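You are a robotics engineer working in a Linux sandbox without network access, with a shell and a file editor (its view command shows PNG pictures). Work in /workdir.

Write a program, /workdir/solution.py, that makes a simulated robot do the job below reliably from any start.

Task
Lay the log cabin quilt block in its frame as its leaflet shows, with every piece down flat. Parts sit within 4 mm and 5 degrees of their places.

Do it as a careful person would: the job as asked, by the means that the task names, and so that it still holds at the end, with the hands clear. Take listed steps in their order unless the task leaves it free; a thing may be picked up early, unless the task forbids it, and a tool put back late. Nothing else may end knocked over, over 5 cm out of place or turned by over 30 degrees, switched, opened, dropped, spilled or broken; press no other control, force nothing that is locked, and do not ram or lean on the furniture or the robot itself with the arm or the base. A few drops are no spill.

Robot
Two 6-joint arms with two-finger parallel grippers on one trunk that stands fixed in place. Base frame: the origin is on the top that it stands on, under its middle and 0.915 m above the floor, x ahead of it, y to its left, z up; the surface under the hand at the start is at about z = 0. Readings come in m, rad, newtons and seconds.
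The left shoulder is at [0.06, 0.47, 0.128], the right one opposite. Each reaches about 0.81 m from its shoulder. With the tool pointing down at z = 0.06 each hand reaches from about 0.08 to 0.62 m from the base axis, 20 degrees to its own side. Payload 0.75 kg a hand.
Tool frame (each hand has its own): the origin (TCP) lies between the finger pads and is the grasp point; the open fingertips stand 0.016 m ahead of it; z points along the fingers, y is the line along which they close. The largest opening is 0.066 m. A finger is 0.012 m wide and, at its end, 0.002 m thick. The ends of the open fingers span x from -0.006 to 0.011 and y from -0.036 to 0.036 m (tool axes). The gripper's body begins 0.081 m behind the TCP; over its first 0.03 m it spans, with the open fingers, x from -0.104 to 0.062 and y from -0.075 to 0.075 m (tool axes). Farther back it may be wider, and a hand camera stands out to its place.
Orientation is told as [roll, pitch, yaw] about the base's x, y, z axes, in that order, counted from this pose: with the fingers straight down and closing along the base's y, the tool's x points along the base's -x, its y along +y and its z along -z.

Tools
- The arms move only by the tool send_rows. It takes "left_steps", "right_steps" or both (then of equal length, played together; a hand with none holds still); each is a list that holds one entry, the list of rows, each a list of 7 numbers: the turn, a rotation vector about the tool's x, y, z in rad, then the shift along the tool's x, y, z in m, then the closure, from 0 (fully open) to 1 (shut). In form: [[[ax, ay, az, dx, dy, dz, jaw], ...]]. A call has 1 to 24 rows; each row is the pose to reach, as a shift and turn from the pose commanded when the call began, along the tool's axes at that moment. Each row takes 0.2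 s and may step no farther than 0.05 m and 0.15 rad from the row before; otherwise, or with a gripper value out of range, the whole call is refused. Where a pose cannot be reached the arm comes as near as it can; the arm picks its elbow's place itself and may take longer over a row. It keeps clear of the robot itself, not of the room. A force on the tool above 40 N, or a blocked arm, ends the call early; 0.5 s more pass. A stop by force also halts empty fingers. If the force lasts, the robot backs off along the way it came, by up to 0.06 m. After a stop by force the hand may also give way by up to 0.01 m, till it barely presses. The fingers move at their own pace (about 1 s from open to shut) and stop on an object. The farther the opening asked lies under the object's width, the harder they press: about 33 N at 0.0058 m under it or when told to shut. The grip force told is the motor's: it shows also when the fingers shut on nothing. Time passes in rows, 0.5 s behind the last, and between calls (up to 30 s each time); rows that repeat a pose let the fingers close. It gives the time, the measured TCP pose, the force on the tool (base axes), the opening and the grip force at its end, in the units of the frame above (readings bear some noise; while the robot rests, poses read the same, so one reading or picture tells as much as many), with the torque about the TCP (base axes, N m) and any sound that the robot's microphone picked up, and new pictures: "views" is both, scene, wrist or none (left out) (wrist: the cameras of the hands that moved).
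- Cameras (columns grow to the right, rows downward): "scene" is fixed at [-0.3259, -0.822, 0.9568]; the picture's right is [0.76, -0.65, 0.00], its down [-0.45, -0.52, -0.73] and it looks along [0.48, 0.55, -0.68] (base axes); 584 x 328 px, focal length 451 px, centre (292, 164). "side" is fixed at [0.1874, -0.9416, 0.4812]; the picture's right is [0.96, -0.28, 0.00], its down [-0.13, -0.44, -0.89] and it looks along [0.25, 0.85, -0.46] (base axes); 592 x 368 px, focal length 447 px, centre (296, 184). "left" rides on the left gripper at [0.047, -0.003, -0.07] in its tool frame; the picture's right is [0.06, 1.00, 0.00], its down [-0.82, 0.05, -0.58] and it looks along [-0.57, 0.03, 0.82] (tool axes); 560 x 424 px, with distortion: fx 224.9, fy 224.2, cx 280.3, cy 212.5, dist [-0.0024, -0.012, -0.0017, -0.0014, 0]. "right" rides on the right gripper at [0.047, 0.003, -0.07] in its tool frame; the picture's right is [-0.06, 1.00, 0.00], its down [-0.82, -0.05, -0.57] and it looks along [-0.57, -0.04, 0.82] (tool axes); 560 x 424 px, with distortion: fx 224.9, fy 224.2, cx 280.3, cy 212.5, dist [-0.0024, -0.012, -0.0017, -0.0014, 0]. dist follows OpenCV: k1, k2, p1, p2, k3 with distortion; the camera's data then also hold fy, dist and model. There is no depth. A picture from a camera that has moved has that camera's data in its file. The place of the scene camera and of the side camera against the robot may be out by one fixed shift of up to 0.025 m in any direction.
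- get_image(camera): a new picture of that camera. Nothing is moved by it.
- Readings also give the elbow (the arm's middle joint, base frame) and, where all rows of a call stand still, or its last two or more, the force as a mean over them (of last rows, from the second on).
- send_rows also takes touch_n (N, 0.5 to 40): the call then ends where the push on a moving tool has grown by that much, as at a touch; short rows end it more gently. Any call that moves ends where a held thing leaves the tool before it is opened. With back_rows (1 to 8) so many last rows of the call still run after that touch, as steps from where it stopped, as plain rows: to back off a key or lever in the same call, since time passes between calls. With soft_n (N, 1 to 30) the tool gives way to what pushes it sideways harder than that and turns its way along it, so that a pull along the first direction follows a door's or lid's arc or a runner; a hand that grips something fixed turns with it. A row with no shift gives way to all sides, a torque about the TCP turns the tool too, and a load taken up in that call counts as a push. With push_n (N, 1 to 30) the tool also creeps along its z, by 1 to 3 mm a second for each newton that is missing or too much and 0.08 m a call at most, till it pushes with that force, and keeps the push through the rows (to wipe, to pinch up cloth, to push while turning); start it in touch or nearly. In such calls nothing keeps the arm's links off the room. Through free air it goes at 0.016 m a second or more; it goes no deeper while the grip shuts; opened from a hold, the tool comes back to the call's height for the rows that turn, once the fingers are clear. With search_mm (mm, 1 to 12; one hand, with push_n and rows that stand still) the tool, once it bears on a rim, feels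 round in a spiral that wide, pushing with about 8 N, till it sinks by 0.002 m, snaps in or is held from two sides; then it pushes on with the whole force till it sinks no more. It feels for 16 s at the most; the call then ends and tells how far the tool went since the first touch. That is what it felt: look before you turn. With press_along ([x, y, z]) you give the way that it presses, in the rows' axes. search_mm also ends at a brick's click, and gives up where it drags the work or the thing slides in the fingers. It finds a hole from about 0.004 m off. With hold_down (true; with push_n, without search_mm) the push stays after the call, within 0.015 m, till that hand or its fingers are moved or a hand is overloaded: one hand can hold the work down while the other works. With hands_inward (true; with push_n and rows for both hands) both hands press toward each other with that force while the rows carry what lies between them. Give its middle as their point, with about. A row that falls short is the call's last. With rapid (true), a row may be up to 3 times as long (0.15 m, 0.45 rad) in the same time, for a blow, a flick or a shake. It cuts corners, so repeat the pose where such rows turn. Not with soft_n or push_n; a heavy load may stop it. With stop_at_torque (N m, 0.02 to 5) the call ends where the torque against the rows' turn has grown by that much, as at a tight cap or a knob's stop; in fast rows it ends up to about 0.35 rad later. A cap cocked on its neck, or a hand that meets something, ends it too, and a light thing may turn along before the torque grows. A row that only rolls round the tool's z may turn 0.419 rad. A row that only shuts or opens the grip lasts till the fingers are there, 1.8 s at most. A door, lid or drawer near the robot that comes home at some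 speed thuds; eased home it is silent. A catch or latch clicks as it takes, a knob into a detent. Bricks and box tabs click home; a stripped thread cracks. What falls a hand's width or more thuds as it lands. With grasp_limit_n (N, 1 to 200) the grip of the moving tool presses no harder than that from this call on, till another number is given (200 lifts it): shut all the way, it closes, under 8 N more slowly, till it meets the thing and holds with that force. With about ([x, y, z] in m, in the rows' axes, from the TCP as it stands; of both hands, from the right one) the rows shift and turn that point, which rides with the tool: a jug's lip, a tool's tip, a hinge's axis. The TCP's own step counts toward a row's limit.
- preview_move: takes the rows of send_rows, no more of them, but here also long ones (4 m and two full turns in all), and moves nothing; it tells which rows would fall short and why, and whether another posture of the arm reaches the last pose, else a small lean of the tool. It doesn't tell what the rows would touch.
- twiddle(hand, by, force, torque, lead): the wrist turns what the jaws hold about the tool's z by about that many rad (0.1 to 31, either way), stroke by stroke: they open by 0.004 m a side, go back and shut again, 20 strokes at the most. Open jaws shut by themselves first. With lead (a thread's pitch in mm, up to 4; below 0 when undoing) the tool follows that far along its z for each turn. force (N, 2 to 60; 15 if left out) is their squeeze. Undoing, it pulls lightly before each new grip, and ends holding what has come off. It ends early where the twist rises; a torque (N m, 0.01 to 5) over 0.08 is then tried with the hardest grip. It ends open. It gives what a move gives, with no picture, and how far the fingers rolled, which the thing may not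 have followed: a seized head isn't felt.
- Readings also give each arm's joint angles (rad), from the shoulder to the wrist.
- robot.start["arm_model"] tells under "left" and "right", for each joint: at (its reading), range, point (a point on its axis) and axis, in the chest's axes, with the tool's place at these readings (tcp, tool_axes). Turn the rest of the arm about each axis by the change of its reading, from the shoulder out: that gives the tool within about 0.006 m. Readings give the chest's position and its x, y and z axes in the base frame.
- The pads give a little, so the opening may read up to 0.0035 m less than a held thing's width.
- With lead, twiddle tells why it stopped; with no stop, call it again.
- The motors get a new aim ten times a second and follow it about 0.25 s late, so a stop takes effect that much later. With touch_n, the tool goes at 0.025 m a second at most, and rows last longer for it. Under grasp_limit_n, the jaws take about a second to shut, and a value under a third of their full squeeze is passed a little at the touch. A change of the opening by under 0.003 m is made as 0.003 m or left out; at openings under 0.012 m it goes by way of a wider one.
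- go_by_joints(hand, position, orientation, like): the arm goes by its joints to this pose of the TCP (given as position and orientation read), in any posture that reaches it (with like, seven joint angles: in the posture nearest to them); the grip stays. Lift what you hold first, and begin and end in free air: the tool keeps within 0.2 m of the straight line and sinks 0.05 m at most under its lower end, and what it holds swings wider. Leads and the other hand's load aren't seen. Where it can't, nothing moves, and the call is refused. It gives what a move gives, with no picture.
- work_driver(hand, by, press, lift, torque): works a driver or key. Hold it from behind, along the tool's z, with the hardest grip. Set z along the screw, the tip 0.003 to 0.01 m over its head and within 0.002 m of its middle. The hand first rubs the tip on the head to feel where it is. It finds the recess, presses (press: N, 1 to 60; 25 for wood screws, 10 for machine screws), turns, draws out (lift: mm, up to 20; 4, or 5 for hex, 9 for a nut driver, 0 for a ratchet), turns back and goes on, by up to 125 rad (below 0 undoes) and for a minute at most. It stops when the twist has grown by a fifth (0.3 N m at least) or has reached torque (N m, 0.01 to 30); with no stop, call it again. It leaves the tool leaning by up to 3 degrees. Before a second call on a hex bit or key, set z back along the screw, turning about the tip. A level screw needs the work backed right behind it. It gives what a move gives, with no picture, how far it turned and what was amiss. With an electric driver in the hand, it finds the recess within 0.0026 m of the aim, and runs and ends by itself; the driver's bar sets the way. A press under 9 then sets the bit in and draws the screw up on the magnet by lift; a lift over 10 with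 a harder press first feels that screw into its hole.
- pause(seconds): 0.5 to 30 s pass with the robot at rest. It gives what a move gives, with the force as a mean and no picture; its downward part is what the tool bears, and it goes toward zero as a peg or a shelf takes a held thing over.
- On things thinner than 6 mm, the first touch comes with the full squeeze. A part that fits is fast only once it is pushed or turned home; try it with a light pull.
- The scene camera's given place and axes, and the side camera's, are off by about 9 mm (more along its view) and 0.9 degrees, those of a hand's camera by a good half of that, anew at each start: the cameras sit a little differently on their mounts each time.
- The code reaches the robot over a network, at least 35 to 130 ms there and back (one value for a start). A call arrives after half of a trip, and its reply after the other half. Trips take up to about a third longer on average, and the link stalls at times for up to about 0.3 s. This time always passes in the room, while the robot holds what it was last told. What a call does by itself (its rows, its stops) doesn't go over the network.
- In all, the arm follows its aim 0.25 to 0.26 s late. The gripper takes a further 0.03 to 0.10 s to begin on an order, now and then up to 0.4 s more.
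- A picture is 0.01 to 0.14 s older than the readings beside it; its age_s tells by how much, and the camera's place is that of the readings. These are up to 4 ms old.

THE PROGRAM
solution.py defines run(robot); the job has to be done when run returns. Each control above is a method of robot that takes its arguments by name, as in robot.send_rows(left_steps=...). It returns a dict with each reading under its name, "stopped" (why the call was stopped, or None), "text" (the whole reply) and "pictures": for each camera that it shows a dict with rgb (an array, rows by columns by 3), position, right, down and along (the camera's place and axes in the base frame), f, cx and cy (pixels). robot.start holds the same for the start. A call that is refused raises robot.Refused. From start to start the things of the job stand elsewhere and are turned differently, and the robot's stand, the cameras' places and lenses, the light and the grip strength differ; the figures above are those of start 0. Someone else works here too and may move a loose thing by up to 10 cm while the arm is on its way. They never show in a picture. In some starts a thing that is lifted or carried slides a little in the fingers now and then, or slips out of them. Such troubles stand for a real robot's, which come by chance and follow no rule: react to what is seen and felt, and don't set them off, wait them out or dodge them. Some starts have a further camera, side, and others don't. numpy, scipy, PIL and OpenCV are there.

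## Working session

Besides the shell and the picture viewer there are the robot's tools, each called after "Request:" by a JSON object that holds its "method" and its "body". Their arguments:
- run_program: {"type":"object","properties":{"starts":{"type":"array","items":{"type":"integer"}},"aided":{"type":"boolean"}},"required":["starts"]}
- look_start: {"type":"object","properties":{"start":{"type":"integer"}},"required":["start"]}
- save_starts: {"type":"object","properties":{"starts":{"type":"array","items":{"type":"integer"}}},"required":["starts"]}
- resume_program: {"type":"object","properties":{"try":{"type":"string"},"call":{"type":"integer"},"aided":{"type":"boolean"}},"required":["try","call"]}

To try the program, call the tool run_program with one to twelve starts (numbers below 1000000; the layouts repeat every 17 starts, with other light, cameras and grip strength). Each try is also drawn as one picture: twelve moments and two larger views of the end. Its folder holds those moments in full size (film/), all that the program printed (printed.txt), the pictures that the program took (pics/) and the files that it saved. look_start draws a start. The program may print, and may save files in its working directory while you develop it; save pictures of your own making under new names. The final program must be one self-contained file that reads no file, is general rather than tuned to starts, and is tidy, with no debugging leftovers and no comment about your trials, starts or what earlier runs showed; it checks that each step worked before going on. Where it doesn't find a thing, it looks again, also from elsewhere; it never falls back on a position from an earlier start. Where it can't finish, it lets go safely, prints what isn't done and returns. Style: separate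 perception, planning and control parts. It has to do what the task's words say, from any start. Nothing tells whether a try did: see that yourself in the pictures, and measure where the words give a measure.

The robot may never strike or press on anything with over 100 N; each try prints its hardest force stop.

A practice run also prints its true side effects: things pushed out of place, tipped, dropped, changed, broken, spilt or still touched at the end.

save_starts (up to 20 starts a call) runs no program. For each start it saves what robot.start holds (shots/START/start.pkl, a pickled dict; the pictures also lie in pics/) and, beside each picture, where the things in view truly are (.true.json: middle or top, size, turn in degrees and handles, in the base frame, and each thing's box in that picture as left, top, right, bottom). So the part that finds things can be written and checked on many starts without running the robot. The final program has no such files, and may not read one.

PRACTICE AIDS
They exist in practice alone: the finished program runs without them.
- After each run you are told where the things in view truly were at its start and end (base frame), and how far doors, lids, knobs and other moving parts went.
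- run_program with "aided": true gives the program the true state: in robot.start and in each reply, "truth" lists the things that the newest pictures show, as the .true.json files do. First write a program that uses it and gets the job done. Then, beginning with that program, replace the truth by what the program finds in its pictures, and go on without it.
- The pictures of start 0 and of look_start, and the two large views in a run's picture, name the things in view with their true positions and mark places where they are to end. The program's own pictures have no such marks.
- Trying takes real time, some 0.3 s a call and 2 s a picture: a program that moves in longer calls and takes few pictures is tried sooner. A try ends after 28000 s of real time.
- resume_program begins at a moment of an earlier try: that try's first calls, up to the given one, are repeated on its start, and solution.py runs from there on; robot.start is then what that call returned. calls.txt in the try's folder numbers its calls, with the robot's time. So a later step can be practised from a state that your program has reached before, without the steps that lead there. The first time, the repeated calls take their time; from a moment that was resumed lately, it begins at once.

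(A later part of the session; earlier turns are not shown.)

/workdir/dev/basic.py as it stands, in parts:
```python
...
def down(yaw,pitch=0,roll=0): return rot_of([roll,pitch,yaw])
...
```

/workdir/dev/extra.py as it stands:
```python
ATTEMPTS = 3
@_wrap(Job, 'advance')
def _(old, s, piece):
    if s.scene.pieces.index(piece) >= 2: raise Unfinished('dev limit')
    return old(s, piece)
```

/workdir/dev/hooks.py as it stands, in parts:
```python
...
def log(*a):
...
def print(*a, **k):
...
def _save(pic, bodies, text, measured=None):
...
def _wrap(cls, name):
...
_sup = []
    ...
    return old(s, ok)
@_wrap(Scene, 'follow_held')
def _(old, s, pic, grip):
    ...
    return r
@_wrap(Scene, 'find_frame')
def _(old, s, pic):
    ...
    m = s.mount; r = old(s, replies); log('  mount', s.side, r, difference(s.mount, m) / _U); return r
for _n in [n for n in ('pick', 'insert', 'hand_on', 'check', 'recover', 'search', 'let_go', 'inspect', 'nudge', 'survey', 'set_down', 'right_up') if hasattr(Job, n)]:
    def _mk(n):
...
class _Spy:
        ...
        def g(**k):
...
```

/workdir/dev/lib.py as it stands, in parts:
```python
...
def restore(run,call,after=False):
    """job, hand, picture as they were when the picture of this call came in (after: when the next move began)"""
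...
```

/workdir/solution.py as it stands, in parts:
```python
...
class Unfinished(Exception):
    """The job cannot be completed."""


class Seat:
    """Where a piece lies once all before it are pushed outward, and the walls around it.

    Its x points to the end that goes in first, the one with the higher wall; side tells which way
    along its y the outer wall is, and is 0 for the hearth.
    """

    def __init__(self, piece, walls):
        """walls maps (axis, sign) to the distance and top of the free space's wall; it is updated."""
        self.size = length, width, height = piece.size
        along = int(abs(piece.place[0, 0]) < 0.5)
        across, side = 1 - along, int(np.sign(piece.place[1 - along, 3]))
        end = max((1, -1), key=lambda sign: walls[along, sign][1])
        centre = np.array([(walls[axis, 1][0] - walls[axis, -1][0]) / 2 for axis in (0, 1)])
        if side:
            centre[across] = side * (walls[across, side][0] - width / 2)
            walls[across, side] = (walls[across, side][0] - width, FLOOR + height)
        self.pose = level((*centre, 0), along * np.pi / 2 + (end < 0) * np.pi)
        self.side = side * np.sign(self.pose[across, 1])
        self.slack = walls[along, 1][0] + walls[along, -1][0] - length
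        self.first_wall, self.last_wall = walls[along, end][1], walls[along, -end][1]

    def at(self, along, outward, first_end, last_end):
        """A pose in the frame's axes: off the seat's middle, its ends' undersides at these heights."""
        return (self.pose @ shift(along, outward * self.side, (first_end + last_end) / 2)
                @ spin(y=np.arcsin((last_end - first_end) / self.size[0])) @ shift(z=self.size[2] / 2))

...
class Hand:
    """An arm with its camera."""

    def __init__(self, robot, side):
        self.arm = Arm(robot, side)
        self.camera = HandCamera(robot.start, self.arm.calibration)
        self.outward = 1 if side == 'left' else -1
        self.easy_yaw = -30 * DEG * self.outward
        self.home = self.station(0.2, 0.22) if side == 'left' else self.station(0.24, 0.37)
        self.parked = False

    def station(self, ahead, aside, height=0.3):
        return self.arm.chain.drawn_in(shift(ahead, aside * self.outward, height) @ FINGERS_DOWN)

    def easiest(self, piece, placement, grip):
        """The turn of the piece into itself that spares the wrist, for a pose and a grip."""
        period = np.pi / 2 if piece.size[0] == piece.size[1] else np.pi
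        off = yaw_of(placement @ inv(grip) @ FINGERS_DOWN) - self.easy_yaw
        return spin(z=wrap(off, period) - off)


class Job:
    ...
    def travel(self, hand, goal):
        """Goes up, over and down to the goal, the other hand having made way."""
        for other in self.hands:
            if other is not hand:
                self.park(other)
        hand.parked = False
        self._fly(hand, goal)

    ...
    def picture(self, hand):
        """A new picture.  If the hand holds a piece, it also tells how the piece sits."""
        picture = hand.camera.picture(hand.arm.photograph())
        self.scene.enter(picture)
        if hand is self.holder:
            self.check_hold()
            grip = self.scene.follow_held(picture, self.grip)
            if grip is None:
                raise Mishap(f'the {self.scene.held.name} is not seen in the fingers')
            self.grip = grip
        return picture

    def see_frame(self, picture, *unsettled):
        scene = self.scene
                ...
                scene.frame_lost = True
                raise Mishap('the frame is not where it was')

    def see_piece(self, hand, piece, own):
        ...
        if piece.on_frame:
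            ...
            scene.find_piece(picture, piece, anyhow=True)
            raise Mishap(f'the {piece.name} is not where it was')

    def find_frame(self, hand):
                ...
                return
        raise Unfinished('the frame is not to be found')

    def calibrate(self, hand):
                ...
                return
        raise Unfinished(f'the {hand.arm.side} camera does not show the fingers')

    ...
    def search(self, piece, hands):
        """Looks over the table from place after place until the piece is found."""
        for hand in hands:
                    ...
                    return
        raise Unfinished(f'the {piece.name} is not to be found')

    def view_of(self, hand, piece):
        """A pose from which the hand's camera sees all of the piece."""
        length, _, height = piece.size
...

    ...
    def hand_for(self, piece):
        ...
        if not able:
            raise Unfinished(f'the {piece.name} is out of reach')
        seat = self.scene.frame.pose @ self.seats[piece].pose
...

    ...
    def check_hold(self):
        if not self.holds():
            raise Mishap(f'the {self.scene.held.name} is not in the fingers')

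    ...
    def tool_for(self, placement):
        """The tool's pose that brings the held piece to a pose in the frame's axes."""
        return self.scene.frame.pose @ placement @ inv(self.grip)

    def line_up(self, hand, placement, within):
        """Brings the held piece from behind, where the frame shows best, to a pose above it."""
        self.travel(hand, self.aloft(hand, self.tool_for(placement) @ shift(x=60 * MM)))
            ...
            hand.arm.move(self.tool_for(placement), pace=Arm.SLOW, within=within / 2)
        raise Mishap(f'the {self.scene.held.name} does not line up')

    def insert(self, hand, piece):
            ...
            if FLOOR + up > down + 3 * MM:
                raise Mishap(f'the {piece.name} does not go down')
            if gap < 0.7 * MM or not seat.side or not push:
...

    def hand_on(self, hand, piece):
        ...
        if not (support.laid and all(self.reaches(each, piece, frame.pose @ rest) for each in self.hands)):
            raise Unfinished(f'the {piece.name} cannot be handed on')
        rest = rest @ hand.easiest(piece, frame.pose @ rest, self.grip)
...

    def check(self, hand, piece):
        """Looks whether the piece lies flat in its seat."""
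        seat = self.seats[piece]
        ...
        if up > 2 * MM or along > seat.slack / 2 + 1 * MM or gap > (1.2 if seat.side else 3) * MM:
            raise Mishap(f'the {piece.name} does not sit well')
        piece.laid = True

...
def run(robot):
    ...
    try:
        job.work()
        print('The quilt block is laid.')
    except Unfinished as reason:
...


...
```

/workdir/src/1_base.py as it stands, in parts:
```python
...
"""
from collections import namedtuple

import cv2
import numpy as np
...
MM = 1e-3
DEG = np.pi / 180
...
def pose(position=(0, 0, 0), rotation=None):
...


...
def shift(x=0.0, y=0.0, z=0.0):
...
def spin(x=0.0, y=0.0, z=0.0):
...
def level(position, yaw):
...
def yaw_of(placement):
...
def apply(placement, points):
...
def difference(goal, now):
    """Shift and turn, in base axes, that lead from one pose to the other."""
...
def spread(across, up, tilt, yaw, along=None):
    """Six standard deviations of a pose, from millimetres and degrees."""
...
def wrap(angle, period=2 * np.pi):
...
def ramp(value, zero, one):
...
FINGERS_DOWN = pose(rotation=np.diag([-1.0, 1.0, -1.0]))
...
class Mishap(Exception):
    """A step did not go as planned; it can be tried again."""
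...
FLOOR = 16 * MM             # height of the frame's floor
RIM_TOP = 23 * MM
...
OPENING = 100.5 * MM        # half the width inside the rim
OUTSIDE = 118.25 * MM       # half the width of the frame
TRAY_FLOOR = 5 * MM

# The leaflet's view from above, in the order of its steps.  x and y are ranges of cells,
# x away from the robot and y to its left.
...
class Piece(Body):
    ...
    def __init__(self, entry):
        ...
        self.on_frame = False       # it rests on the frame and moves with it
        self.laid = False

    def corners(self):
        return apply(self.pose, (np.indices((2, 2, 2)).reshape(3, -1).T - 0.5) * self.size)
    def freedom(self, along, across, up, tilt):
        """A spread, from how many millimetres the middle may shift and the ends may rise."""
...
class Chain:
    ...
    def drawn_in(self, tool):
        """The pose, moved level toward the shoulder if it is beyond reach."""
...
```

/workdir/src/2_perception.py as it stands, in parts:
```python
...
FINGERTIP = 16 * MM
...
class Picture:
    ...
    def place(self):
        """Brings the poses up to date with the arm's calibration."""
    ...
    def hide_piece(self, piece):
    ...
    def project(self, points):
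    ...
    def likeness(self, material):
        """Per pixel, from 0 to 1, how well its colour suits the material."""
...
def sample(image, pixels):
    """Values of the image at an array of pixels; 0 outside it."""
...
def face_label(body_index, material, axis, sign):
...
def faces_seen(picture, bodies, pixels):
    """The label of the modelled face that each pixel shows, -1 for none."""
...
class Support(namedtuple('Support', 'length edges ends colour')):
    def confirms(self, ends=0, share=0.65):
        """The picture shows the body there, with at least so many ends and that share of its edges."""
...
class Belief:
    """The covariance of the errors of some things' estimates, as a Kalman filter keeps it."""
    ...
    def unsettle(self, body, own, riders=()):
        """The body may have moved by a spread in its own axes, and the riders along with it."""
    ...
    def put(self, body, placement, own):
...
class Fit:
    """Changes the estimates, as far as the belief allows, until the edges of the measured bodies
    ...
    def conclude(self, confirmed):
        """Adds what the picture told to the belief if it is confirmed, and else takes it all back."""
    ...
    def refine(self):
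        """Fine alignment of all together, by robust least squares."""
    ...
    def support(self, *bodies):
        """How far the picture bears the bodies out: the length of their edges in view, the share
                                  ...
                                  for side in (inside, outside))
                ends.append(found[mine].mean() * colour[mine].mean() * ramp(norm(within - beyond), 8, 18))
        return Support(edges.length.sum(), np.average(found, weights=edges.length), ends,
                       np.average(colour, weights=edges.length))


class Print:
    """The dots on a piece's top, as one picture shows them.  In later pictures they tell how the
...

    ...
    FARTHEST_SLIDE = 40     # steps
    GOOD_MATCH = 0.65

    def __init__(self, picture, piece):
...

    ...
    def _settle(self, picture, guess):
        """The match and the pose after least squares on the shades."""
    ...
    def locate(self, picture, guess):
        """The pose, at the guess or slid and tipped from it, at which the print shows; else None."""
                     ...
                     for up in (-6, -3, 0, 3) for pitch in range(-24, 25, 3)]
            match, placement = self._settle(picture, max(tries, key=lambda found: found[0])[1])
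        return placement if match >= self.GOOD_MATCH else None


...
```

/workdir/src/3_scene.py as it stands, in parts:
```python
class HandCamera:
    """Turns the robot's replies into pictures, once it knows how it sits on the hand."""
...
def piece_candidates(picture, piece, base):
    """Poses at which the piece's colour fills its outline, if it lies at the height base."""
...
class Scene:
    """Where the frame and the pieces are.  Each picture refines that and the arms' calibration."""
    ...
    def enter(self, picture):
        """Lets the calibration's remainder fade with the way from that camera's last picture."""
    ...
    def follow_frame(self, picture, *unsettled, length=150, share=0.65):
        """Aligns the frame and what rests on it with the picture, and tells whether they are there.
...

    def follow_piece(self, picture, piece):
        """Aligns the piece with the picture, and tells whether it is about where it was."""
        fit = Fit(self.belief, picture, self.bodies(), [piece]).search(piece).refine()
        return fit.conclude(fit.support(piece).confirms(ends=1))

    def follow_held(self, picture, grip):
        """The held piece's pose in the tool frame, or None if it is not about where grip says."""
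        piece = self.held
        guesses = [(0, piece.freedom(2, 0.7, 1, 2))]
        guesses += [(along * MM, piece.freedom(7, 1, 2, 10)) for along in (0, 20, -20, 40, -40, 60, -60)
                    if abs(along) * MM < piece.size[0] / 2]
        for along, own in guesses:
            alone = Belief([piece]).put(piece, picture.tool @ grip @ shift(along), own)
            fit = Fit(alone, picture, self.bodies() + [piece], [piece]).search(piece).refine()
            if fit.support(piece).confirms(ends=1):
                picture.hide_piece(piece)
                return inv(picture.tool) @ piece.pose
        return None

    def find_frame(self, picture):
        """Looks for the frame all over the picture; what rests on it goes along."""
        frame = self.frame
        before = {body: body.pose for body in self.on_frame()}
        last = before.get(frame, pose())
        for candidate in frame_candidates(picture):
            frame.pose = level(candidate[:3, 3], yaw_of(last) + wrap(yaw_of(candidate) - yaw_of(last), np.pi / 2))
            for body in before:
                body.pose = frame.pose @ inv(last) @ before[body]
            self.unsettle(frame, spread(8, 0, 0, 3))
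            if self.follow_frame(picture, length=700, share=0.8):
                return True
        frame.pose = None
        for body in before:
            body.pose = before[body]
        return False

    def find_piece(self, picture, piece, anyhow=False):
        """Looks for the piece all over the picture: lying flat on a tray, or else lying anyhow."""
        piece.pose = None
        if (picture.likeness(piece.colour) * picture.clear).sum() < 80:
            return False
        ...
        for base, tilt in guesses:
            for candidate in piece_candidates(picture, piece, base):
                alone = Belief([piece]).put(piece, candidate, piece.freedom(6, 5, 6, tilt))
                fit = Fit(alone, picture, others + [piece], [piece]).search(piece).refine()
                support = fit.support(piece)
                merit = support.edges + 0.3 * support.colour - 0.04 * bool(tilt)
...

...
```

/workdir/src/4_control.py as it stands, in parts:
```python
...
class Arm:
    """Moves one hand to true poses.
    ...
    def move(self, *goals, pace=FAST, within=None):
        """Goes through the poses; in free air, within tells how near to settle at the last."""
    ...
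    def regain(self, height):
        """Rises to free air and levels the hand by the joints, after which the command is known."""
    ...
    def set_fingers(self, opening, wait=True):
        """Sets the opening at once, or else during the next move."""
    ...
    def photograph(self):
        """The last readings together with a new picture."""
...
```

```bash
cd /workdir && python3 - <<'EOF'
import re
def sub(path, old, new):
    s=open(path).read(); assert s.count(old)==1,(path,old,s.count(old)); open(path,'w').write(s.replace(old,new))
p='src/2_perception.py'
sub(p,"    GOOD_MATCH = 0.65\n","    FAIR_MATCH, GOOD_MATCH = 0.75, 0.95\n")
sub(p,'''            match, placement = self._settle(picture, max(tries, key=lambda found: found[0])[1])
        return placement if match >= self.GOOD_MATCH else None
''','''            other = self._settle(picture, max(tries, key=itemgetter(0))[1])
            match, placement = max((match, placement), other, key=itemgetter(0))
        return placement if match >= self.FAIR_MATCH else None
''')
sub(p,'''                ends.append(found[mine].mean() * colour[mine].mean() * ramp(norm(within - beyond), 8, 18))
''','''                shown = found[mine].mean() * ramp(norm(within - beyond), 8, 18)
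                merges = (edges.inside == edges.outside)[mine].mean() > 0.5 and not edges.crease[mine].any()
                ends.append(colour[mine].mean() * (0.5 if merges else shown))
''')
p='src/1_base.py'
sub(p,"from collections import namedtuple\n","from collections import namedtuple\nfrom operator import itemgetter\n")
sub(p,"        self.laid = False\n","        self.laid = False\n        self.print = None           # what its top looked like when it was last taken\n")
p='src/3_scene.py'
s=open(p).read()
a=s.index("    def follow_piece("); b=s.index("    def find_frame(")
s=s[:a]+'''    def follow_piece(self, picture, piece):
        """Aligns the piece with the picture, and tells whether it is about where it was."""
        placement = piece.print.locate(picture, piece.pose) if piece.print else None
        if placement is not None:
            self.put(piece, placement, piece.freedom(0.3, 0.3, 0.3, 0.3))
            return True
        fit = Fit(self.belief, picture, self.bodies(), [piece]).search(piece).refine()
        return fit.conclude(fit.support(piece).confirms(ends=1))

    def follow_held(self, picture, grip):
        """The held piece's pose in the tool frame, or None if it is not about where grip says."""
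        piece = self.held
        piece.pose = piece.print.locate(picture, picture.tool @ grip)
        if piece.pose is None:
            alone = Belief([piece]).put(piece, picture.tool @ grip, piece.freedom(1, 0.7, 2, 2))
            fit = Fit(alone, picture, self.bodies() + [piece], [piece]).search(piece).refine()
            if not fit.support(piece).confirms(ends=1):
                return None
        picture.hide_piece(piece)
        return inv(picture.tool) @ piece.pose

    def shows(self, picture, piece):
        """Whether the piece's top is in view and has its colour."""
        pixels = picture.project(apply(piece.pose, (np.mgrid[-0.4:0.4:9j, -0.3:0.3:3j, 0.5:1].reshape(3, -1).T
                                                    * piece.size)))
        bodies = self.bodies()
        mine = faces_seen(picture, bodies, pixels) == face_label(bodies.index(piece), piece.colour, 2, 1)
        pixels = pixels[mine & (sample(picture.clear, pixels) > 0.99)]
        return len(pixels) > 3 and sample(picture.likeness(piece.colour), pixels).mean() > 0.4

    def clearance(self, points, piece):
        """How far the points keep from the table and from all bodies but the piece."""
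        return min([points[:, 2].min()] +
                   [(abs(apply(inv(body.pose), points) - box.centre) - box.half).max(1).min()
                    for body in self.bodies() if body is not piece for box in body.boxes])

'''+s[b:]
s=s.replace('''        piece.pose = None
        if (picture.likeness(piece.colour)''','''        piece.pose = piece.print = None
        if (picture.likeness(piece.colour)''')
s=s.replace('''            for candidate in piece_candidates(picture, piece, base):
''','''            for candidate in piece_candidates(picture, piece, base):
                if candidate[0, 3] > WORK_DEPTH:
                    continue
''')
open(p,'w').write(s)
sub('src/1_base.py',"TRAY_FLOOR = 5 * MM\n","TRAY_FLOOR = 5 * MM\nWORK_DEPTH = 0.47           # what stands farther ahead is no part of the job\n")
EOF
cat > src/5_planning.py <<'EOF'


# ======================================================================================
# Planning
# ======================================================================================

CLEAR_HEIGHT = 62 * MM      # what travels stays above this, and so above every piece
FARTHEST_GRIP = 0.40        # farther ahead the hand would meet what stands behind the work
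ATTEMPTS = 8                # per step


class Unfinished(Exception):
    """The job cannot be completed."""


class FrameLost(Mishap):
    """The frame has to be looked for from higher up."""


class BadGrip(Mishap):
    """The held piece has to be put down and taken anew."""


class Seat:
    """Where a piece lies once all before it are pushed outward, and the walls around it.

    Its x points to the end that goes in first, the one with the higher wall; side tells which way
    along its y the outer wall is, and is 0 for the hearth.
    """

    def __init__(self, piece, walls):
        """walls maps (axis, sign) to the distance and top of the free space's wall; it is updated."""
        self.size = length, width, height = piece.size
        along = int(abs(piece.place[0, 0]) < 0.5)
        across, side = 1 - along, int(np.sign(piece.place[1 - along, 3]))
        end = max((1, -1), key=lambda sign: walls[along, sign][1])
        self.first_wall, self.last_wall = walls[along, end][1], walls[along, -end][1]
        self.outer_wall = walls[across, side or 1][1]
        self.slack = walls[along, 1][0] + walls[along, -1][0] - length
        centre = np.array([(walls[axis, 1][0] - walls[axis, -1][0]) / 2 for axis in (0, 1)])
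        if side:
            centre[across] = side * (walls[across, side][0] - width / 2)
            walls[across, side] = (walls[across, side][0] - width, FLOOR + height)
        self.pose = level((*centre, 0), along * np.pi / 2 + (end < 0) * np.pi)
        self.side = side * np.sign(self.pose[across, 1])

    def at(self, along, outward, first_end, last_end):
        """A pose in the frame's axes: off the seat's middle, its ends' undersides at these heights."""
        return (self.pose @ shift(along, outward * self.side, (first_end + last_end) / 2)
                @ spin(y=np.arcsin((last_end - first_end) / self.size[0])) @ shift(z=self.size[2] / 2))

    def lowest(self, depth):
        """How low the piece's underside can go before fingers that hold it so deep meet the wall."""
        return max(FLOOR + 1 * MM, self.outer_wall + 1.5 * MM + depth - self.size[2])

    def way_in(self, lowest):
        """The pose above the seat, and the poses that lead from there to between the walls.

        A log dips one end in, well clear of the walls, and slides up to that end's wall; that
        brings the other end clear, so it can go down level.  The hearth goes straight down.
        """
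        within = max(lowest, self.last_wall - 5 * MM)
        if not self.side:
            above = self.first_wall + 3 * MM
            return self.at(0, 0, above, above), [self.at(0, 0, within, within)]
        first, last = self.first_wall - 4.5 * MM, self.last_wall + 3.5 * MM
        back, ahead, inward = self.slack / 2 - 4.5 * MM, 3 * MM - self.slack / 2, -4 * MM
        return (self.at(back, inward, first + 9.5 * MM, last + 9.5 * MM),
                [self.at(back, inward, first, last), self.at(ahead, inward, first, last),
                 self.at(ahead, inward, within, within)])

    def misfit(self, placement):
        """For a pose in the frame's axes: how far it is off along, and the worse end across and upward."""
        ends = apply(inv(self.pose) @ placement, np.array([(1, 0, -1), (-1, 0, -1)]) * self.size / 2)
        across = -ends[:, 1] * self.side if self.side else abs(ends[:, 1])
        return np.array([abs(ends[:, 0].mean()), across.max(), ends[:, 2].max() - FLOOR])

    def holds(self, placement):
        """Whether a piece at that pose in the frame's axes is laid."""
        along, gap, up = self.misfit(placement)
        return up < 3 * MM and along < self.slack / 2 + 1 * MM and gap < (1.5 if self.side else 3) * MM


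Grasp = namedtuple('Grasp', 'tool opening depth')


def finger_room(opening):
    """Points that fill the lower part of both fingers, in the tool frame."""
    up, along, out, side = np.meshgrid(np.arange(0, 41, 5) * MM, (0, 0.5, 1), (0, 0.5, 1), (1, -1))
    return np.stack([-4.75 * MM - 0.37 * up + along * (9.5 * MM + 0.57 * up),
                     side * (opening / 2 + out * (3.1 * MM + 0.43 * up)), FINGERTIP - up], -1).reshape(-1, 3)


def grasp_for(scene, piece):
    """The grasp that is as deep, as near the middle and as wide open as the neighbours allow."""
    length, width, height = piece.size
    drawn_back = np.clip(min(0, FARTHEST_GRIP - piece.pose[0, 3]) * piece.pose[0, 0], -length / 4, length / 4)
    others = [along for along in np.linspace(-0.35, 0.35, 11) * (length - 10 * MM)
              if apply(piece.pose, (along, 0, 0))[0] < FARTHEST_GRIP]
    options = []
    for along in [drawn_back] + others:
        for depth in (min(11 * MM, 0.6 * height), 6 * MM):
            for play in (8 * MM, 5 * MM, 3 * MM):
                tool = piece.pose @ shift(along, 0, height / 2 + FINGERTIP - depth) @ FINGERS_DOWN
                opening = min(width + 2 * play, Arm.WIDEST)
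                room = scene.clearance(apply(tool, finger_room(opening)), piece)
                merit = 10 * min(room, 2.5 * MM) + depth + play - 0.2 * abs(along - drawn_back)
                options.append((merit, Grasp(tool, opening, depth)))
    return max(options, key=itemgetter(0))[1]


class Hand:
    """An arm with its camera."""

    def __init__(self, robot, side):
        self.arm = Arm(robot, side)
        self.camera = HandCamera(robot.start, self.arm.calibration)
        self.outward = 1 if side == 'left' else -1
        self.easy_yaw = -30 * DEG * self.outward
        self.home = self.station(0.2, 0.22) if side == 'left' else self.station(0.24, 0.37)
        self.parked = False

    def station(self, ahead, aside, height=0.3):
        return self.arm.chain.drawn_in(shift(ahead, aside * self.outward, height) @ FINGERS_DOWN)

    def easiest(self, piece, placement, grip):
        """The turn of the piece into itself that spares the wrist, for a pose and a grip."""
        period = np.pi / 2 if piece.size[0] == piece.size[1] else np.pi
        off = yaw_of(placement @ inv(grip) @ FINGERS_DOWN) - self.easy_yaw
        return spin(z=wrap(off, period) - off)

    def reaches(self, piece, placement):
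        """Whether it can carry the piece to above that pose."""
        return self.arm.chain.reaches(shift(*placement[:2, 3], CLEAR_HEIGHT + piece.size[2] + 8 * MM) @ FINGERS_DOWN)


class Job:
    JOLT = spread(1.5, 0, 0, 0.7)       # how far the loose frame slides at a touch

    def __init__(self, robot):
        self.left, self.right = self.hands = Hand(robot, 'left'), Hand(robot, 'right')
        self.scene = Scene([hand.arm.calibration for hand in self.hands])
        walls = {(axis, sign): (OPENING, RIM_TOP) for axis in (0, 1) for sign in (1, -1)}
        self.seats = {piece: Seat(piece, walls) for piece in self.scene.pieces}
        self.active = self.right    # the hand that moved last
        self.holder = None          # the hand that holds scene.held
        self.grip = None            # that piece's pose in its tool frame
        self.origin = None          # and where the piece was taken from

    # ---- getting about ----

    def travel_height(self, hand):
        if hand is not self.holder:
            return CLEAR_HEIGHT + FINGERTIP + 10 * MM
        return CLEAR_HEIGHT + self.grip[2, 3] + abs(self.grip[2, :3]) @ self.scene.held.size / 2

    def aloft(self, hand, tool):
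        return hand.arm.chain.drawn_in(shift(z=max(0, self.travel_height(hand) - tool[2, 3])) @ tool)

    def travel(self, hand, goal):
        """Goes up, over and down to the goal, the other hand having made way."""
        for other in self.hands:
            if other is not hand:
                self.park(other)
        self.active, hand.parked = hand, False
        self._fly(hand, goal)

    def _fly(self, hand, goal):
        low = [tool for tool in (hand.arm.tool, goal) if tool[2, 3] < self.travel_height(hand) - 4 * MM]
        hand.arm.move(*(self.aloft(hand, tool) for tool in low), goal)

    def park(self, hand):
        if not hand.parked:
            self._fly(hand, hand.home)
            hand.parked = True

    # ---- looking ----

    def picture(self, hand):
        """A new picture.  If the hand holds a piece, it also tells how the piece sits."""
        picture = hand.camera.picture(hand.arm.photograph())
        self.scene.enter(picture)
        if hand is self.holder:
            self.check_hold()
            grip = self.scene.follow_held(picture, self.grip)
            if grip is None:
                raise BadGrip(f'the {self.scene.held.name} is not seen in the fingers')
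            self.grip = grip
        return picture

    def see_frame(self, picture, *unsettled):
        scene = self.scene
        if not scene.follow_frame(picture, *unsettled):
            scene.unsettle(scene.frame, spread(5, 0, 0, 2))
            if not scene.follow_frame(picture, *unsettled, length=400, share=0.8):
                raise FrameLost('the frame is not where it was')

    def see_piece(self, hand, piece, own):
        """Looks at a piece that may have shifted by a spread.  Gives the picture."""
        scene, picture = self.scene, self.picture(hand)
        if piece.on_frame:
            self.see_frame(picture, piece)
        scene.unsettle(piece, own)
        if not scene.follow_piece(picture, piece):
            scene.find_piece(picture, piece, anyhow=True)
            raise Mishap(f'the {piece.name} is not where it was')
        return picture

    def find_frame(self, hand):
        for ahead, aside in ((0.19, 0.05), (0.28, 0.12), (0.19, 0.22), (0.3, 0.3)):
            self.travel(hand, hand.station(ahead, aside, 0.25))
            if self.scene.find_frame(self.picture(hand)):
                return
        raise Unfinished('the frame is not to be found')

    def calibrate(self, hand):
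        for aside in (0.05, 0.2, 0.3):
            hand.arm.set_fingers(25 * MM, wait=False)
            self.travel(hand, hand.station(0.19, aside, 0.25))
            narrow = hand.arm.photograph()
            hand.arm.set_fingers(Arm.WIDEST)
            if hand.camera.calibrate([narrow, hand.arm.photograph()]):
                return
        raise Unfinished(f'the {hand.arm.side} camera does not show the fingers')

    def survey(self, hand):
        """Gets to know the hand's camera, the frame and the pieces on the hand's own tray."""
        self.calibrate(hand)
        self.find_frame(hand)
        self.park(hand)
        picture = self.picture(hand)
        for piece in self.scene.pieces:
            if piece.pose is None:
                self.scene.find_piece(picture, piece)

    def search(self, piece, hands):
        """Looks over the table from place after place until the piece is found."""
        for hand in hands:
            hand.arm.set_fingers(Arm.WIDEST, wait=False)
            for ahead, aside in ((0.16, 0.22), (0.29, 0.22), (0.32, 0.4), (0.19, 0.42), (0.17, 0.05), (0.28, 0.06)):
                self.travel(hand, hand.station(ahead, aside, 0.22))
                if self.scene.find_piece(self.picture(hand), piece, anyhow=True):
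                    return
        raise Unfinished(f'the {piece.name} is not to be found')

    def view_of(self, hand, piece):
        """A pose from which the hand's camera sees all of the piece."""
        length, _, height = piece.size
        over = level(piece.pose[:3, 3], yaw_of(piece.pose))
        return self.aloft(hand, over @ shift(-max(0, length / 2 - 25 * MM), 0, height / 2 + 66 * MM) @ FINGERS_DOWN)

    # ---- taking and putting ----

    def seat_of(self, piece):
        return self.scene.frame.pose @ self.seats[piece].pose

    def hand_for(self, piece):
        able = [hand for hand in (self.right, self.left) if hand.reaches(piece, piece.pose)]
        if not able:
            raise Unfinished(f'the {piece.name} is out of reach')
        return max(able, key=lambda hand: hand.reaches(piece, self.seat_of(piece)))

    def pick(self, hand, piece):
        arm, scene, width = hand.arm, self.scene, piece.size[1]
        piece.pose = piece.pose @ hand.easiest(piece, piece.pose, FINGERS_DOWN)
        arm.set_fingers(width + 16 * MM, wait=False)
        self.travel(hand, self.view_of(hand, piece))
        self.see_piece(hand, piece, piece.freedom(2, 2, 0.5, 0))
        grasp = grasp_for(scene, piece)
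        arm.move(grasp.tool @ shift(z=-grasp.depth - 10 * MM))
        piece.print = Print(self.see_piece(hand, piece, piece.freedom(0.5, 0.5, 0, 0)), piece)
        grasp = grasp_for(scene, piece)
        if abs(arm.opening - grasp.opening) > 3 * MM:
            arm.set_fingers(grasp.opening)
        arm.move(grasp.tool @ shift(z=-grasp.depth - 4 * MM), grasp.tool, pace=Arm.SLOW, within=1 * MM)
        if piece.on_frame:
            scene.unsettle(scene.frame, self.JOLT / 3)
        self.holder, scene.held, self.origin = hand, piece, piece.pose
        self.grip = shift(y=-(inv(arm.tool) @ piece.pose)[1, 3]) @ inv(arm.tool) @ piece.pose
        piece.on_frame = False
        arm.set_fingers(width - 7 * MM)
        self.check_hold()
        arm.move(self.aloft(hand, arm.tool), pace=Arm.SLOW)
        self.check_hold()

    def holds(self):
        return -4.5 * MM < self.holder.arm.opening - self.scene.held.size[1] < 2 * MM

    def check_hold(self):
        if not self.holds():
            raise Mishap(f'the {self.scene.held.name} is not in the fingers')

    def let_go(self, base):
        """Opens the fingers, so that the piece settles on the height base."""
        arm, piece = self.holder.arm, self.scene.held
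        placement = arm.tool @ self.grip
        self.scene.put(piece, level((*placement[:2, 3], base + piece.size[2] / 2), yaw_of(placement)),
                       piece.freedom(1.5, 1.5, 0.5, 0))
        self.holder = self.scene.held = None
        arm.set_fingers(piece.size[1] + 12 * MM)

    def put_back(self):
        """Returns the held piece to where it was taken from."""
        hand, tool = self.holder, shift(z=1 * MM) @ self.origin @ inv(self.grip)
        self.travel(hand, self.aloft(hand, tool))
        hand.arm.move(tool, pace=Arm.SLOW)
        self.let_go(self.origin[2, 3] - self.scene.held.size[2] / 2)

    def tool_for(self, placement):
        """The tool's pose that brings the held piece to a pose in the frame's axes."""
        return self.scene.frame.pose @ placement @ inv(self.grip)

    def line_up(self, hand, placement, within):
        """Brings the held piece from behind, where the frame shows best, to a pose above it."""
        self.travel(hand, self.aloft(hand, self.tool_for(placement) @ shift(x=60 * MM)))
        for _ in range(6):
            self.see_frame(self.picture(hand))
            miss = difference(self.tool_for(placement), hand.arm.tool)
            if max(abs(miss[:3]).max(), abs(miss[3:]).max() * self.scene.held.size[0] / 2) < within:
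                return
            hand.arm.move(self.tool_for(placement), pace=Arm.SLOW, within=within * 0.6)
        raise Mishap(f'the {self.scene.held.name} does not line up')

    def lowest(self, piece):
        return self.seats[piece].lowest(piece.size[2] / 2 - apply(inv(self.grip), (0, 0, FINGERTIP))[2])

    def ease(self, hand, piece, placements):
        """Moves the held piece gently through poses in the frame's axes.  Gives its gap to the outer wall."""
        scene, seat = self.scene, self.seats[piece]
        flip = hand.easiest(piece, self.seat_of(piece), self.grip)
        hand.arm.move(*(self.tool_for(placement @ flip) for placement in placements), pace=Arm.GENTLE)
        scene.unsettle(scene.frame, self.JOLT)
        self.see_frame(self.picture(hand))
        _, gap, up = seat.misfit(inv(scene.frame.pose) @ hand.arm.tool @ self.grip)
        if FLOOR + up > placements[-1][2, 3] - piece.size[2] / 2 + 3.5 * MM:
            raise Mishap(f'the {piece.name} does not go down')
        return gap

    def insert(self, hand, piece):
        """Lowers the held piece into its seat, pushes it to the outer wall and lets go."""
        seat = self.seats[piece]
        above = seat.way_in(FLOOR)[0] @ hand.easiest(piece, self.seat_of(piece), self.grip)
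        self.line_up(hand, above, (2.5 if seat.side else 1.3) * MM)
        self.ease(hand, piece, seat.way_in(self.lowest(piece))[1])
        lowest = self.lowest(piece)
        way = [seat.at(0, -3 * MM, lowest, lowest)] * bool(seat.side)
        for push in (1.5 * MM, 2 * MM, 3 * MM):
            if self.ease(hand, piece, way + [seat.at(0, push, lowest, lowest)]) < 0.7 * MM or not seat.side:
                break
            way = []
        self.let_go(FLOOR)
        self.scene.unsettle(self.scene.frame, self.JOLT / 2)

    def hand_on(self, hand, piece):
        """Rests the piece where both hands reach it: on the first log, or else beside the frame."""
        frame, first = self.scene.frame, self.scene.pieces[0]
        spots = [(5 * MM, FLOOR + first.size[2])] * first.laid + [(55 * MM, 0)]
        for outward, base in spots:
            rest = self.seats[first].at(0, outward, base, base) @ shift(z=(piece.size[2] - first.size[2]) / 2)
            if all(each.reaches(piece, frame.pose @ rest) for each in self.hands):
                rest = rest @ hand.easiest(piece, frame.pose @ rest, self.grip)
                self.line_up(hand, shift(z=20 * MM) @ rest, 3 * MM)
                hand.arm.move(self.tool_for(shift(z=5 * MM) @ rest), self.tool_for(shift(z=0.5 * MM) @ rest),
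                              pace=2 * Arm.GENTLE)
                self.let_go(base)
                self.scene.unsettle(frame, self.JOLT / 2)
                return
        raise Unfinished(f'the {piece.name} cannot be handed on')

    def seated(self, piece):
        return piece.on_frame and self.seats[piece].holds(inv(self.scene.frame.pose) @ piece.pose)

    def check(self, hand, piece):
        """Looks whether the piece lies flat in its seat."""
        self.travel(hand, self.view_of(hand, piece))
        self.see_piece(hand, piece, piece.freedom(0.5, 0.5, 2, 2))
        if not self.seated(piece):
            raise Mishap(f'the {piece.name} does not sit well')
        flat = level((*piece.pose[:2, 3], FLOOR + piece.size[2] / 2), yaw_of(piece.pose))
        self.scene.put(piece, flat, piece.freedom(0.5, 0.4, 0.1, 0))
        piece.laid = True

    # ---- the whole ----

    def lay(self, piece):
        """Takes the piece from wherever it is to its seat, by way of the other hand if need be."""
        for _ in range(3):
            if self.holder is None:
                if piece.pose is None:
                    self.search(piece, sorted(self.hands, key=lambda hand: hand is not self.active))
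                if self.seated(piece):
                    return self.check(self.active, piece)
                self.pick(self.hand_for(piece), piece)
            if self.holder.reaches(piece, self.seat_of(piece)):
                self.insert(self.holder, piece)
                return self.check(self.active, piece)
            self.hand_on(self.holder, piece)
        raise Mishap(f'the {piece.name} does not get to a hand that reaches its seat')

    def recover(self, mishap):
        """Gets back to a state from which a step can begin."""
        for hand in self.hands:
            if hand.arm.command is None:
                hand.arm.regain(self.travel_height(hand))
        if self.holder and not self.holds():
            hand, piece = self.holder, self.scene.held
            self.holder = self.scene.held = piece.pose = None
            hand.arm.set_fingers(Arm.WIDEST, wait=False)
            self._fly(hand, hand.station(hand.arm.tool[0, 3] - 0.05, hand.outward * hand.arm.tool[1, 3], 0.18))
            self.scene.find_piece(self.picture(hand), piece, anyhow=True)
        if self.holder and isinstance(mishap, BadGrip):
            self.put_back()
        if isinstance(mishap, FrameLost):
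            self.find_frame(self.active)

    def persist(self, step, *arguments):
        """Does a step, and does it again after each mishap."""
        mishap = None
        for _ in range(ATTEMPTS):
            try:
                self.recover(mishap)
                return step(*arguments)
            except Mishap as trouble:
                print(f'Mishap: {trouble}.')
                mishap = trouble
        raise Unfinished(mishap)

    def inspect(self):
        """Looks over the finished block until it has seen every piece in it."""
        hand, unseen = self.right, self.scene.pieces
        hand.arm.set_fingers(Arm.WIDEST, wait=False)
        for back, aside in ((0.06, 0), (0.02, 0.05), (0.02, -0.05)):
            self.travel(hand, hand.arm.chain.drawn_in(self.scene.frame.pose @ shift(-back, aside, 0.22) @ FINGERS_DOWN))
            picture = self.picture(hand)
            self.see_frame(picture)
            unseen = [piece for piece in unseen if not (self.scene.shows(picture, piece) and self.seated(piece))]
            if not unseen:
                return
        for piece in unseen:
            piece.laid = False
        raise Unfinished('the last look does not show every piece in its seat')

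    def work(self):
        for hand in (self.right, self.left):
            self.persist(self.survey, hand)
        for piece in self.scene.pieces:
            self.persist(self.lay, piece)
        self.persist(self.inspect)

    def leave(self):
        if self.holder:
            self.put_back()
        for hand in self.hands:
            self.park(hand)


def run(robot):
    job = Job(robot)
    try:
        job.work()
        print('The quilt block is laid.')
    except Unfinished as reason:
        missing = ', '.join(piece.name for piece in job.scene.pieces if not piece.laid)
        print(f'Not done, as {reason}.  Not laid: {missing or "nothing"}.')
    try:
        job.persist(job.leave)
    except Unfinished as reason:
        print(f'The hands are not clear, as {reason}.')
EOF
python3 - <<'EOF'
p='/workdir/dev/hooks.py'
s=open(p).read()
a=s.index("@_wrap(Scene, 'follow_held')"); b=s.index("@_wrap(Scene, 'find_frame')")
s=s[:a]+'''_match = []
@_wrap(Print, '_settle')
def _(old, s, *a):
    r = old(s, *a); _match.append(round(float(r[0]), 2)); return r
@_wrap(Print, 'locate')
def _(old, s, pic, guess):
    _match.clear(); r = old(s, pic, guess); sc = _S['job'].scene
    if sc.held is None:
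        log('  print', s.piece.name, _match, None if r is None else difference(inv(guess) @ r, pose()) / _U)
        if r is not None: s.piece.pose = r; _save(pic, sc.bodies(), f'print {_match}', [s.piece])
    return r
@_wrap(Job, '__init__')
def _(old, s, robot): old(s, robot); _S['job'] = s
@_wrap(Scene, 'follow_held')
def _(old, s, pic, grip):
    clear = pic.clear.copy(); _sup[:] = ['']; r = old(s, pic, grip)
    nominal = inv(shift(z=s.held.size[2] / 2 + FINGERTIP) @ FINGERS_DOWN)
    log('  held', _match, _sup[0], None if r is None else difference(inv(nominal) @ r, pose()) / _U, 'SLID %.1f' % ((r[2, 3] - grip[2, 3]) / MM) if r is not None and abs(r[2, 3] - grip[2, 3]) > 1e-3 else '')
    after, pic.clear = pic.clear, clear; _save(pic, s.bodies() + [s.held], f'held {r is not None} {_match} {_sup[0]}', [s.held]); pic.clear = after
    return r
@_wrap(Scene, 'shows')
def _(old, s, pic, piece):
    r = old(s, pic, piece); log('  shows', piece.name, r); return r
'''+s[b:]
s=s.replace("'set_down', 'right_up'","'put_back', 'right_up'").replace("'recover', ","")
open(p,'w').write(s)
EOF
echo "ATTEMPTS = 5" > dev/extra.py; dev/build.sh
cat > dev/d2.py <<'EOF'
exec(open('/workdir/dev/lib.py').read())
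job,hand,pic=restore('013_start10',51,True); sc=job.scene; p=sc.pieces[1]
t=time.time(); g=grasp_for(sc,p); print(g.tool[:3,3],g.opening,g.depth,time.time()-t, job.seated(p), sc.shows(pic,p), sc.shows(pic,sc.pieces[0]))
print(Fit(sc.belief,pic,sc.bodies(),[p]).support(p))
for p in sc.pieces[2:]:
    if p.pose is not None: g=grasp_for(sc,p); print(p.name,p.pose[:3,3],g.tool[:3,3],g.opening,g.depth)
for p,s in job.seats.items(): print(p.name,s.outer_wall,s.lowest(min(.011,.6*p.size[2])),s.first_wall,s.last_wall,[round(x[2,3]-p.size[2]/2,4) for x in s.way_in(s.lowest(.009))[1]])
EOF
python3 dev/d2.py
```

```text
1736 solution.py
[ 0.129 -0.075  0.04 ] 0.0405 0.006 0.04614400863647461 True True True
Support(length=np.float64(473.34864153321433), edges=np.float64(0.9983373529594649), ends=[np.float64(0.4275294770294584), np.float64(1.0)], colour=np.float64(0.994264484446339))
long pink log [0.253 0.202 0.011] [0.253 0.202 0.026] 0.0405 0.009
short pink log [0.296 0.255 0.01 ] [0.296 0.255 0.024] 0.0405 0.009
long purple log [ 0.377 -0.43   0.022] [ 0.377 -0.43   0.038] 0.0405 0.011
short purple log [ 0.284 -0.25   0.015] [ 0.284 -0.25   0.031] 0.0405 0.011
long yellow log [ 0.391 -0.311  0.013] [ 0.391 -0.311  0.03 ] 0.0405 0.011
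short yellow log [ 0.27  -0.37   0.017] [ 0.27  -0.37   0.034] 0.0345 0.011
long green log [ 0.403 -0.371  0.018] [ 0.4   -0.371  0.039] 0.0405 0.011
short green log [ 0.259 -0.31   0.019] [ 0.259 -0.31   0.04 ] 0.0405 0.011
red hearth square [ 0.246 -0.43   0.023] [ 0.246 -0.43   0.048] 0.0655 0.011
long blue log 0.023 0.018500000000000003 0.023 0.023 [np.float64(0.0225), np.float64(0.0225), np.float64(0.0185)]
short blue log 0.023 0.018500000000000003 0.031 0.023 [np.float64(0.0265), np.float64(0.0265), np.float64(0.0185)]
long pink log 0.023 0.018500000000000003 0.031 0.023 [np.float64(0.0265), np.float64(0.0265), np.float64(0.0185)]
short pink log 0.023 0.018500000000000003 0.031 0.031 [np.float64(0.0305), np.float64(0.0305), np.float64(0.026)]
long purple log 0.031 0.020499999999999997 0.031 0.031 [np.float64(0.0305), np.float64(0.0305), np.float64(0.026)]
short purple log 0.031 0.020499999999999997 0.039 0.031 [np.float64(0.0345), np.float64(0.0345), np.float64(0.026)]
long yellow log 0.031 0.020499999999999997 0.039 0.031 [np.float64(0.0345), np.float64(0.0345), np.float64(0.026)]
short yellow log 0.031 0.020499999999999997 0.039 0.039 [np.float64(0.0385), np.float64(0.0385), np.float64(0.034)]
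long green log 0.039 0.020500000000000004 0.039 0.039 [np.float64(0.0384), np.float64(0.0384), np.float64(0.034)]
short green log 0.039 0.020500000000000004 0.047 0.039 [np.float64(0.0425), np.float64(0.0425), np.float64(0.034)]
long cream log 0.039 0.020500000000000004 0.047 0.039 [np.float64(0.0425), np.float64(0.0425), np.float64(0.034)]
short cream log 0.039 0.020500000000000004 0.047 0.047 [np.float64(0.0463), np.float64(0.0463), np.float64(0.042)]
red hearth square 0.047 0.020499999999999997 0.047 0.047 [np.float64(0.042)]
```

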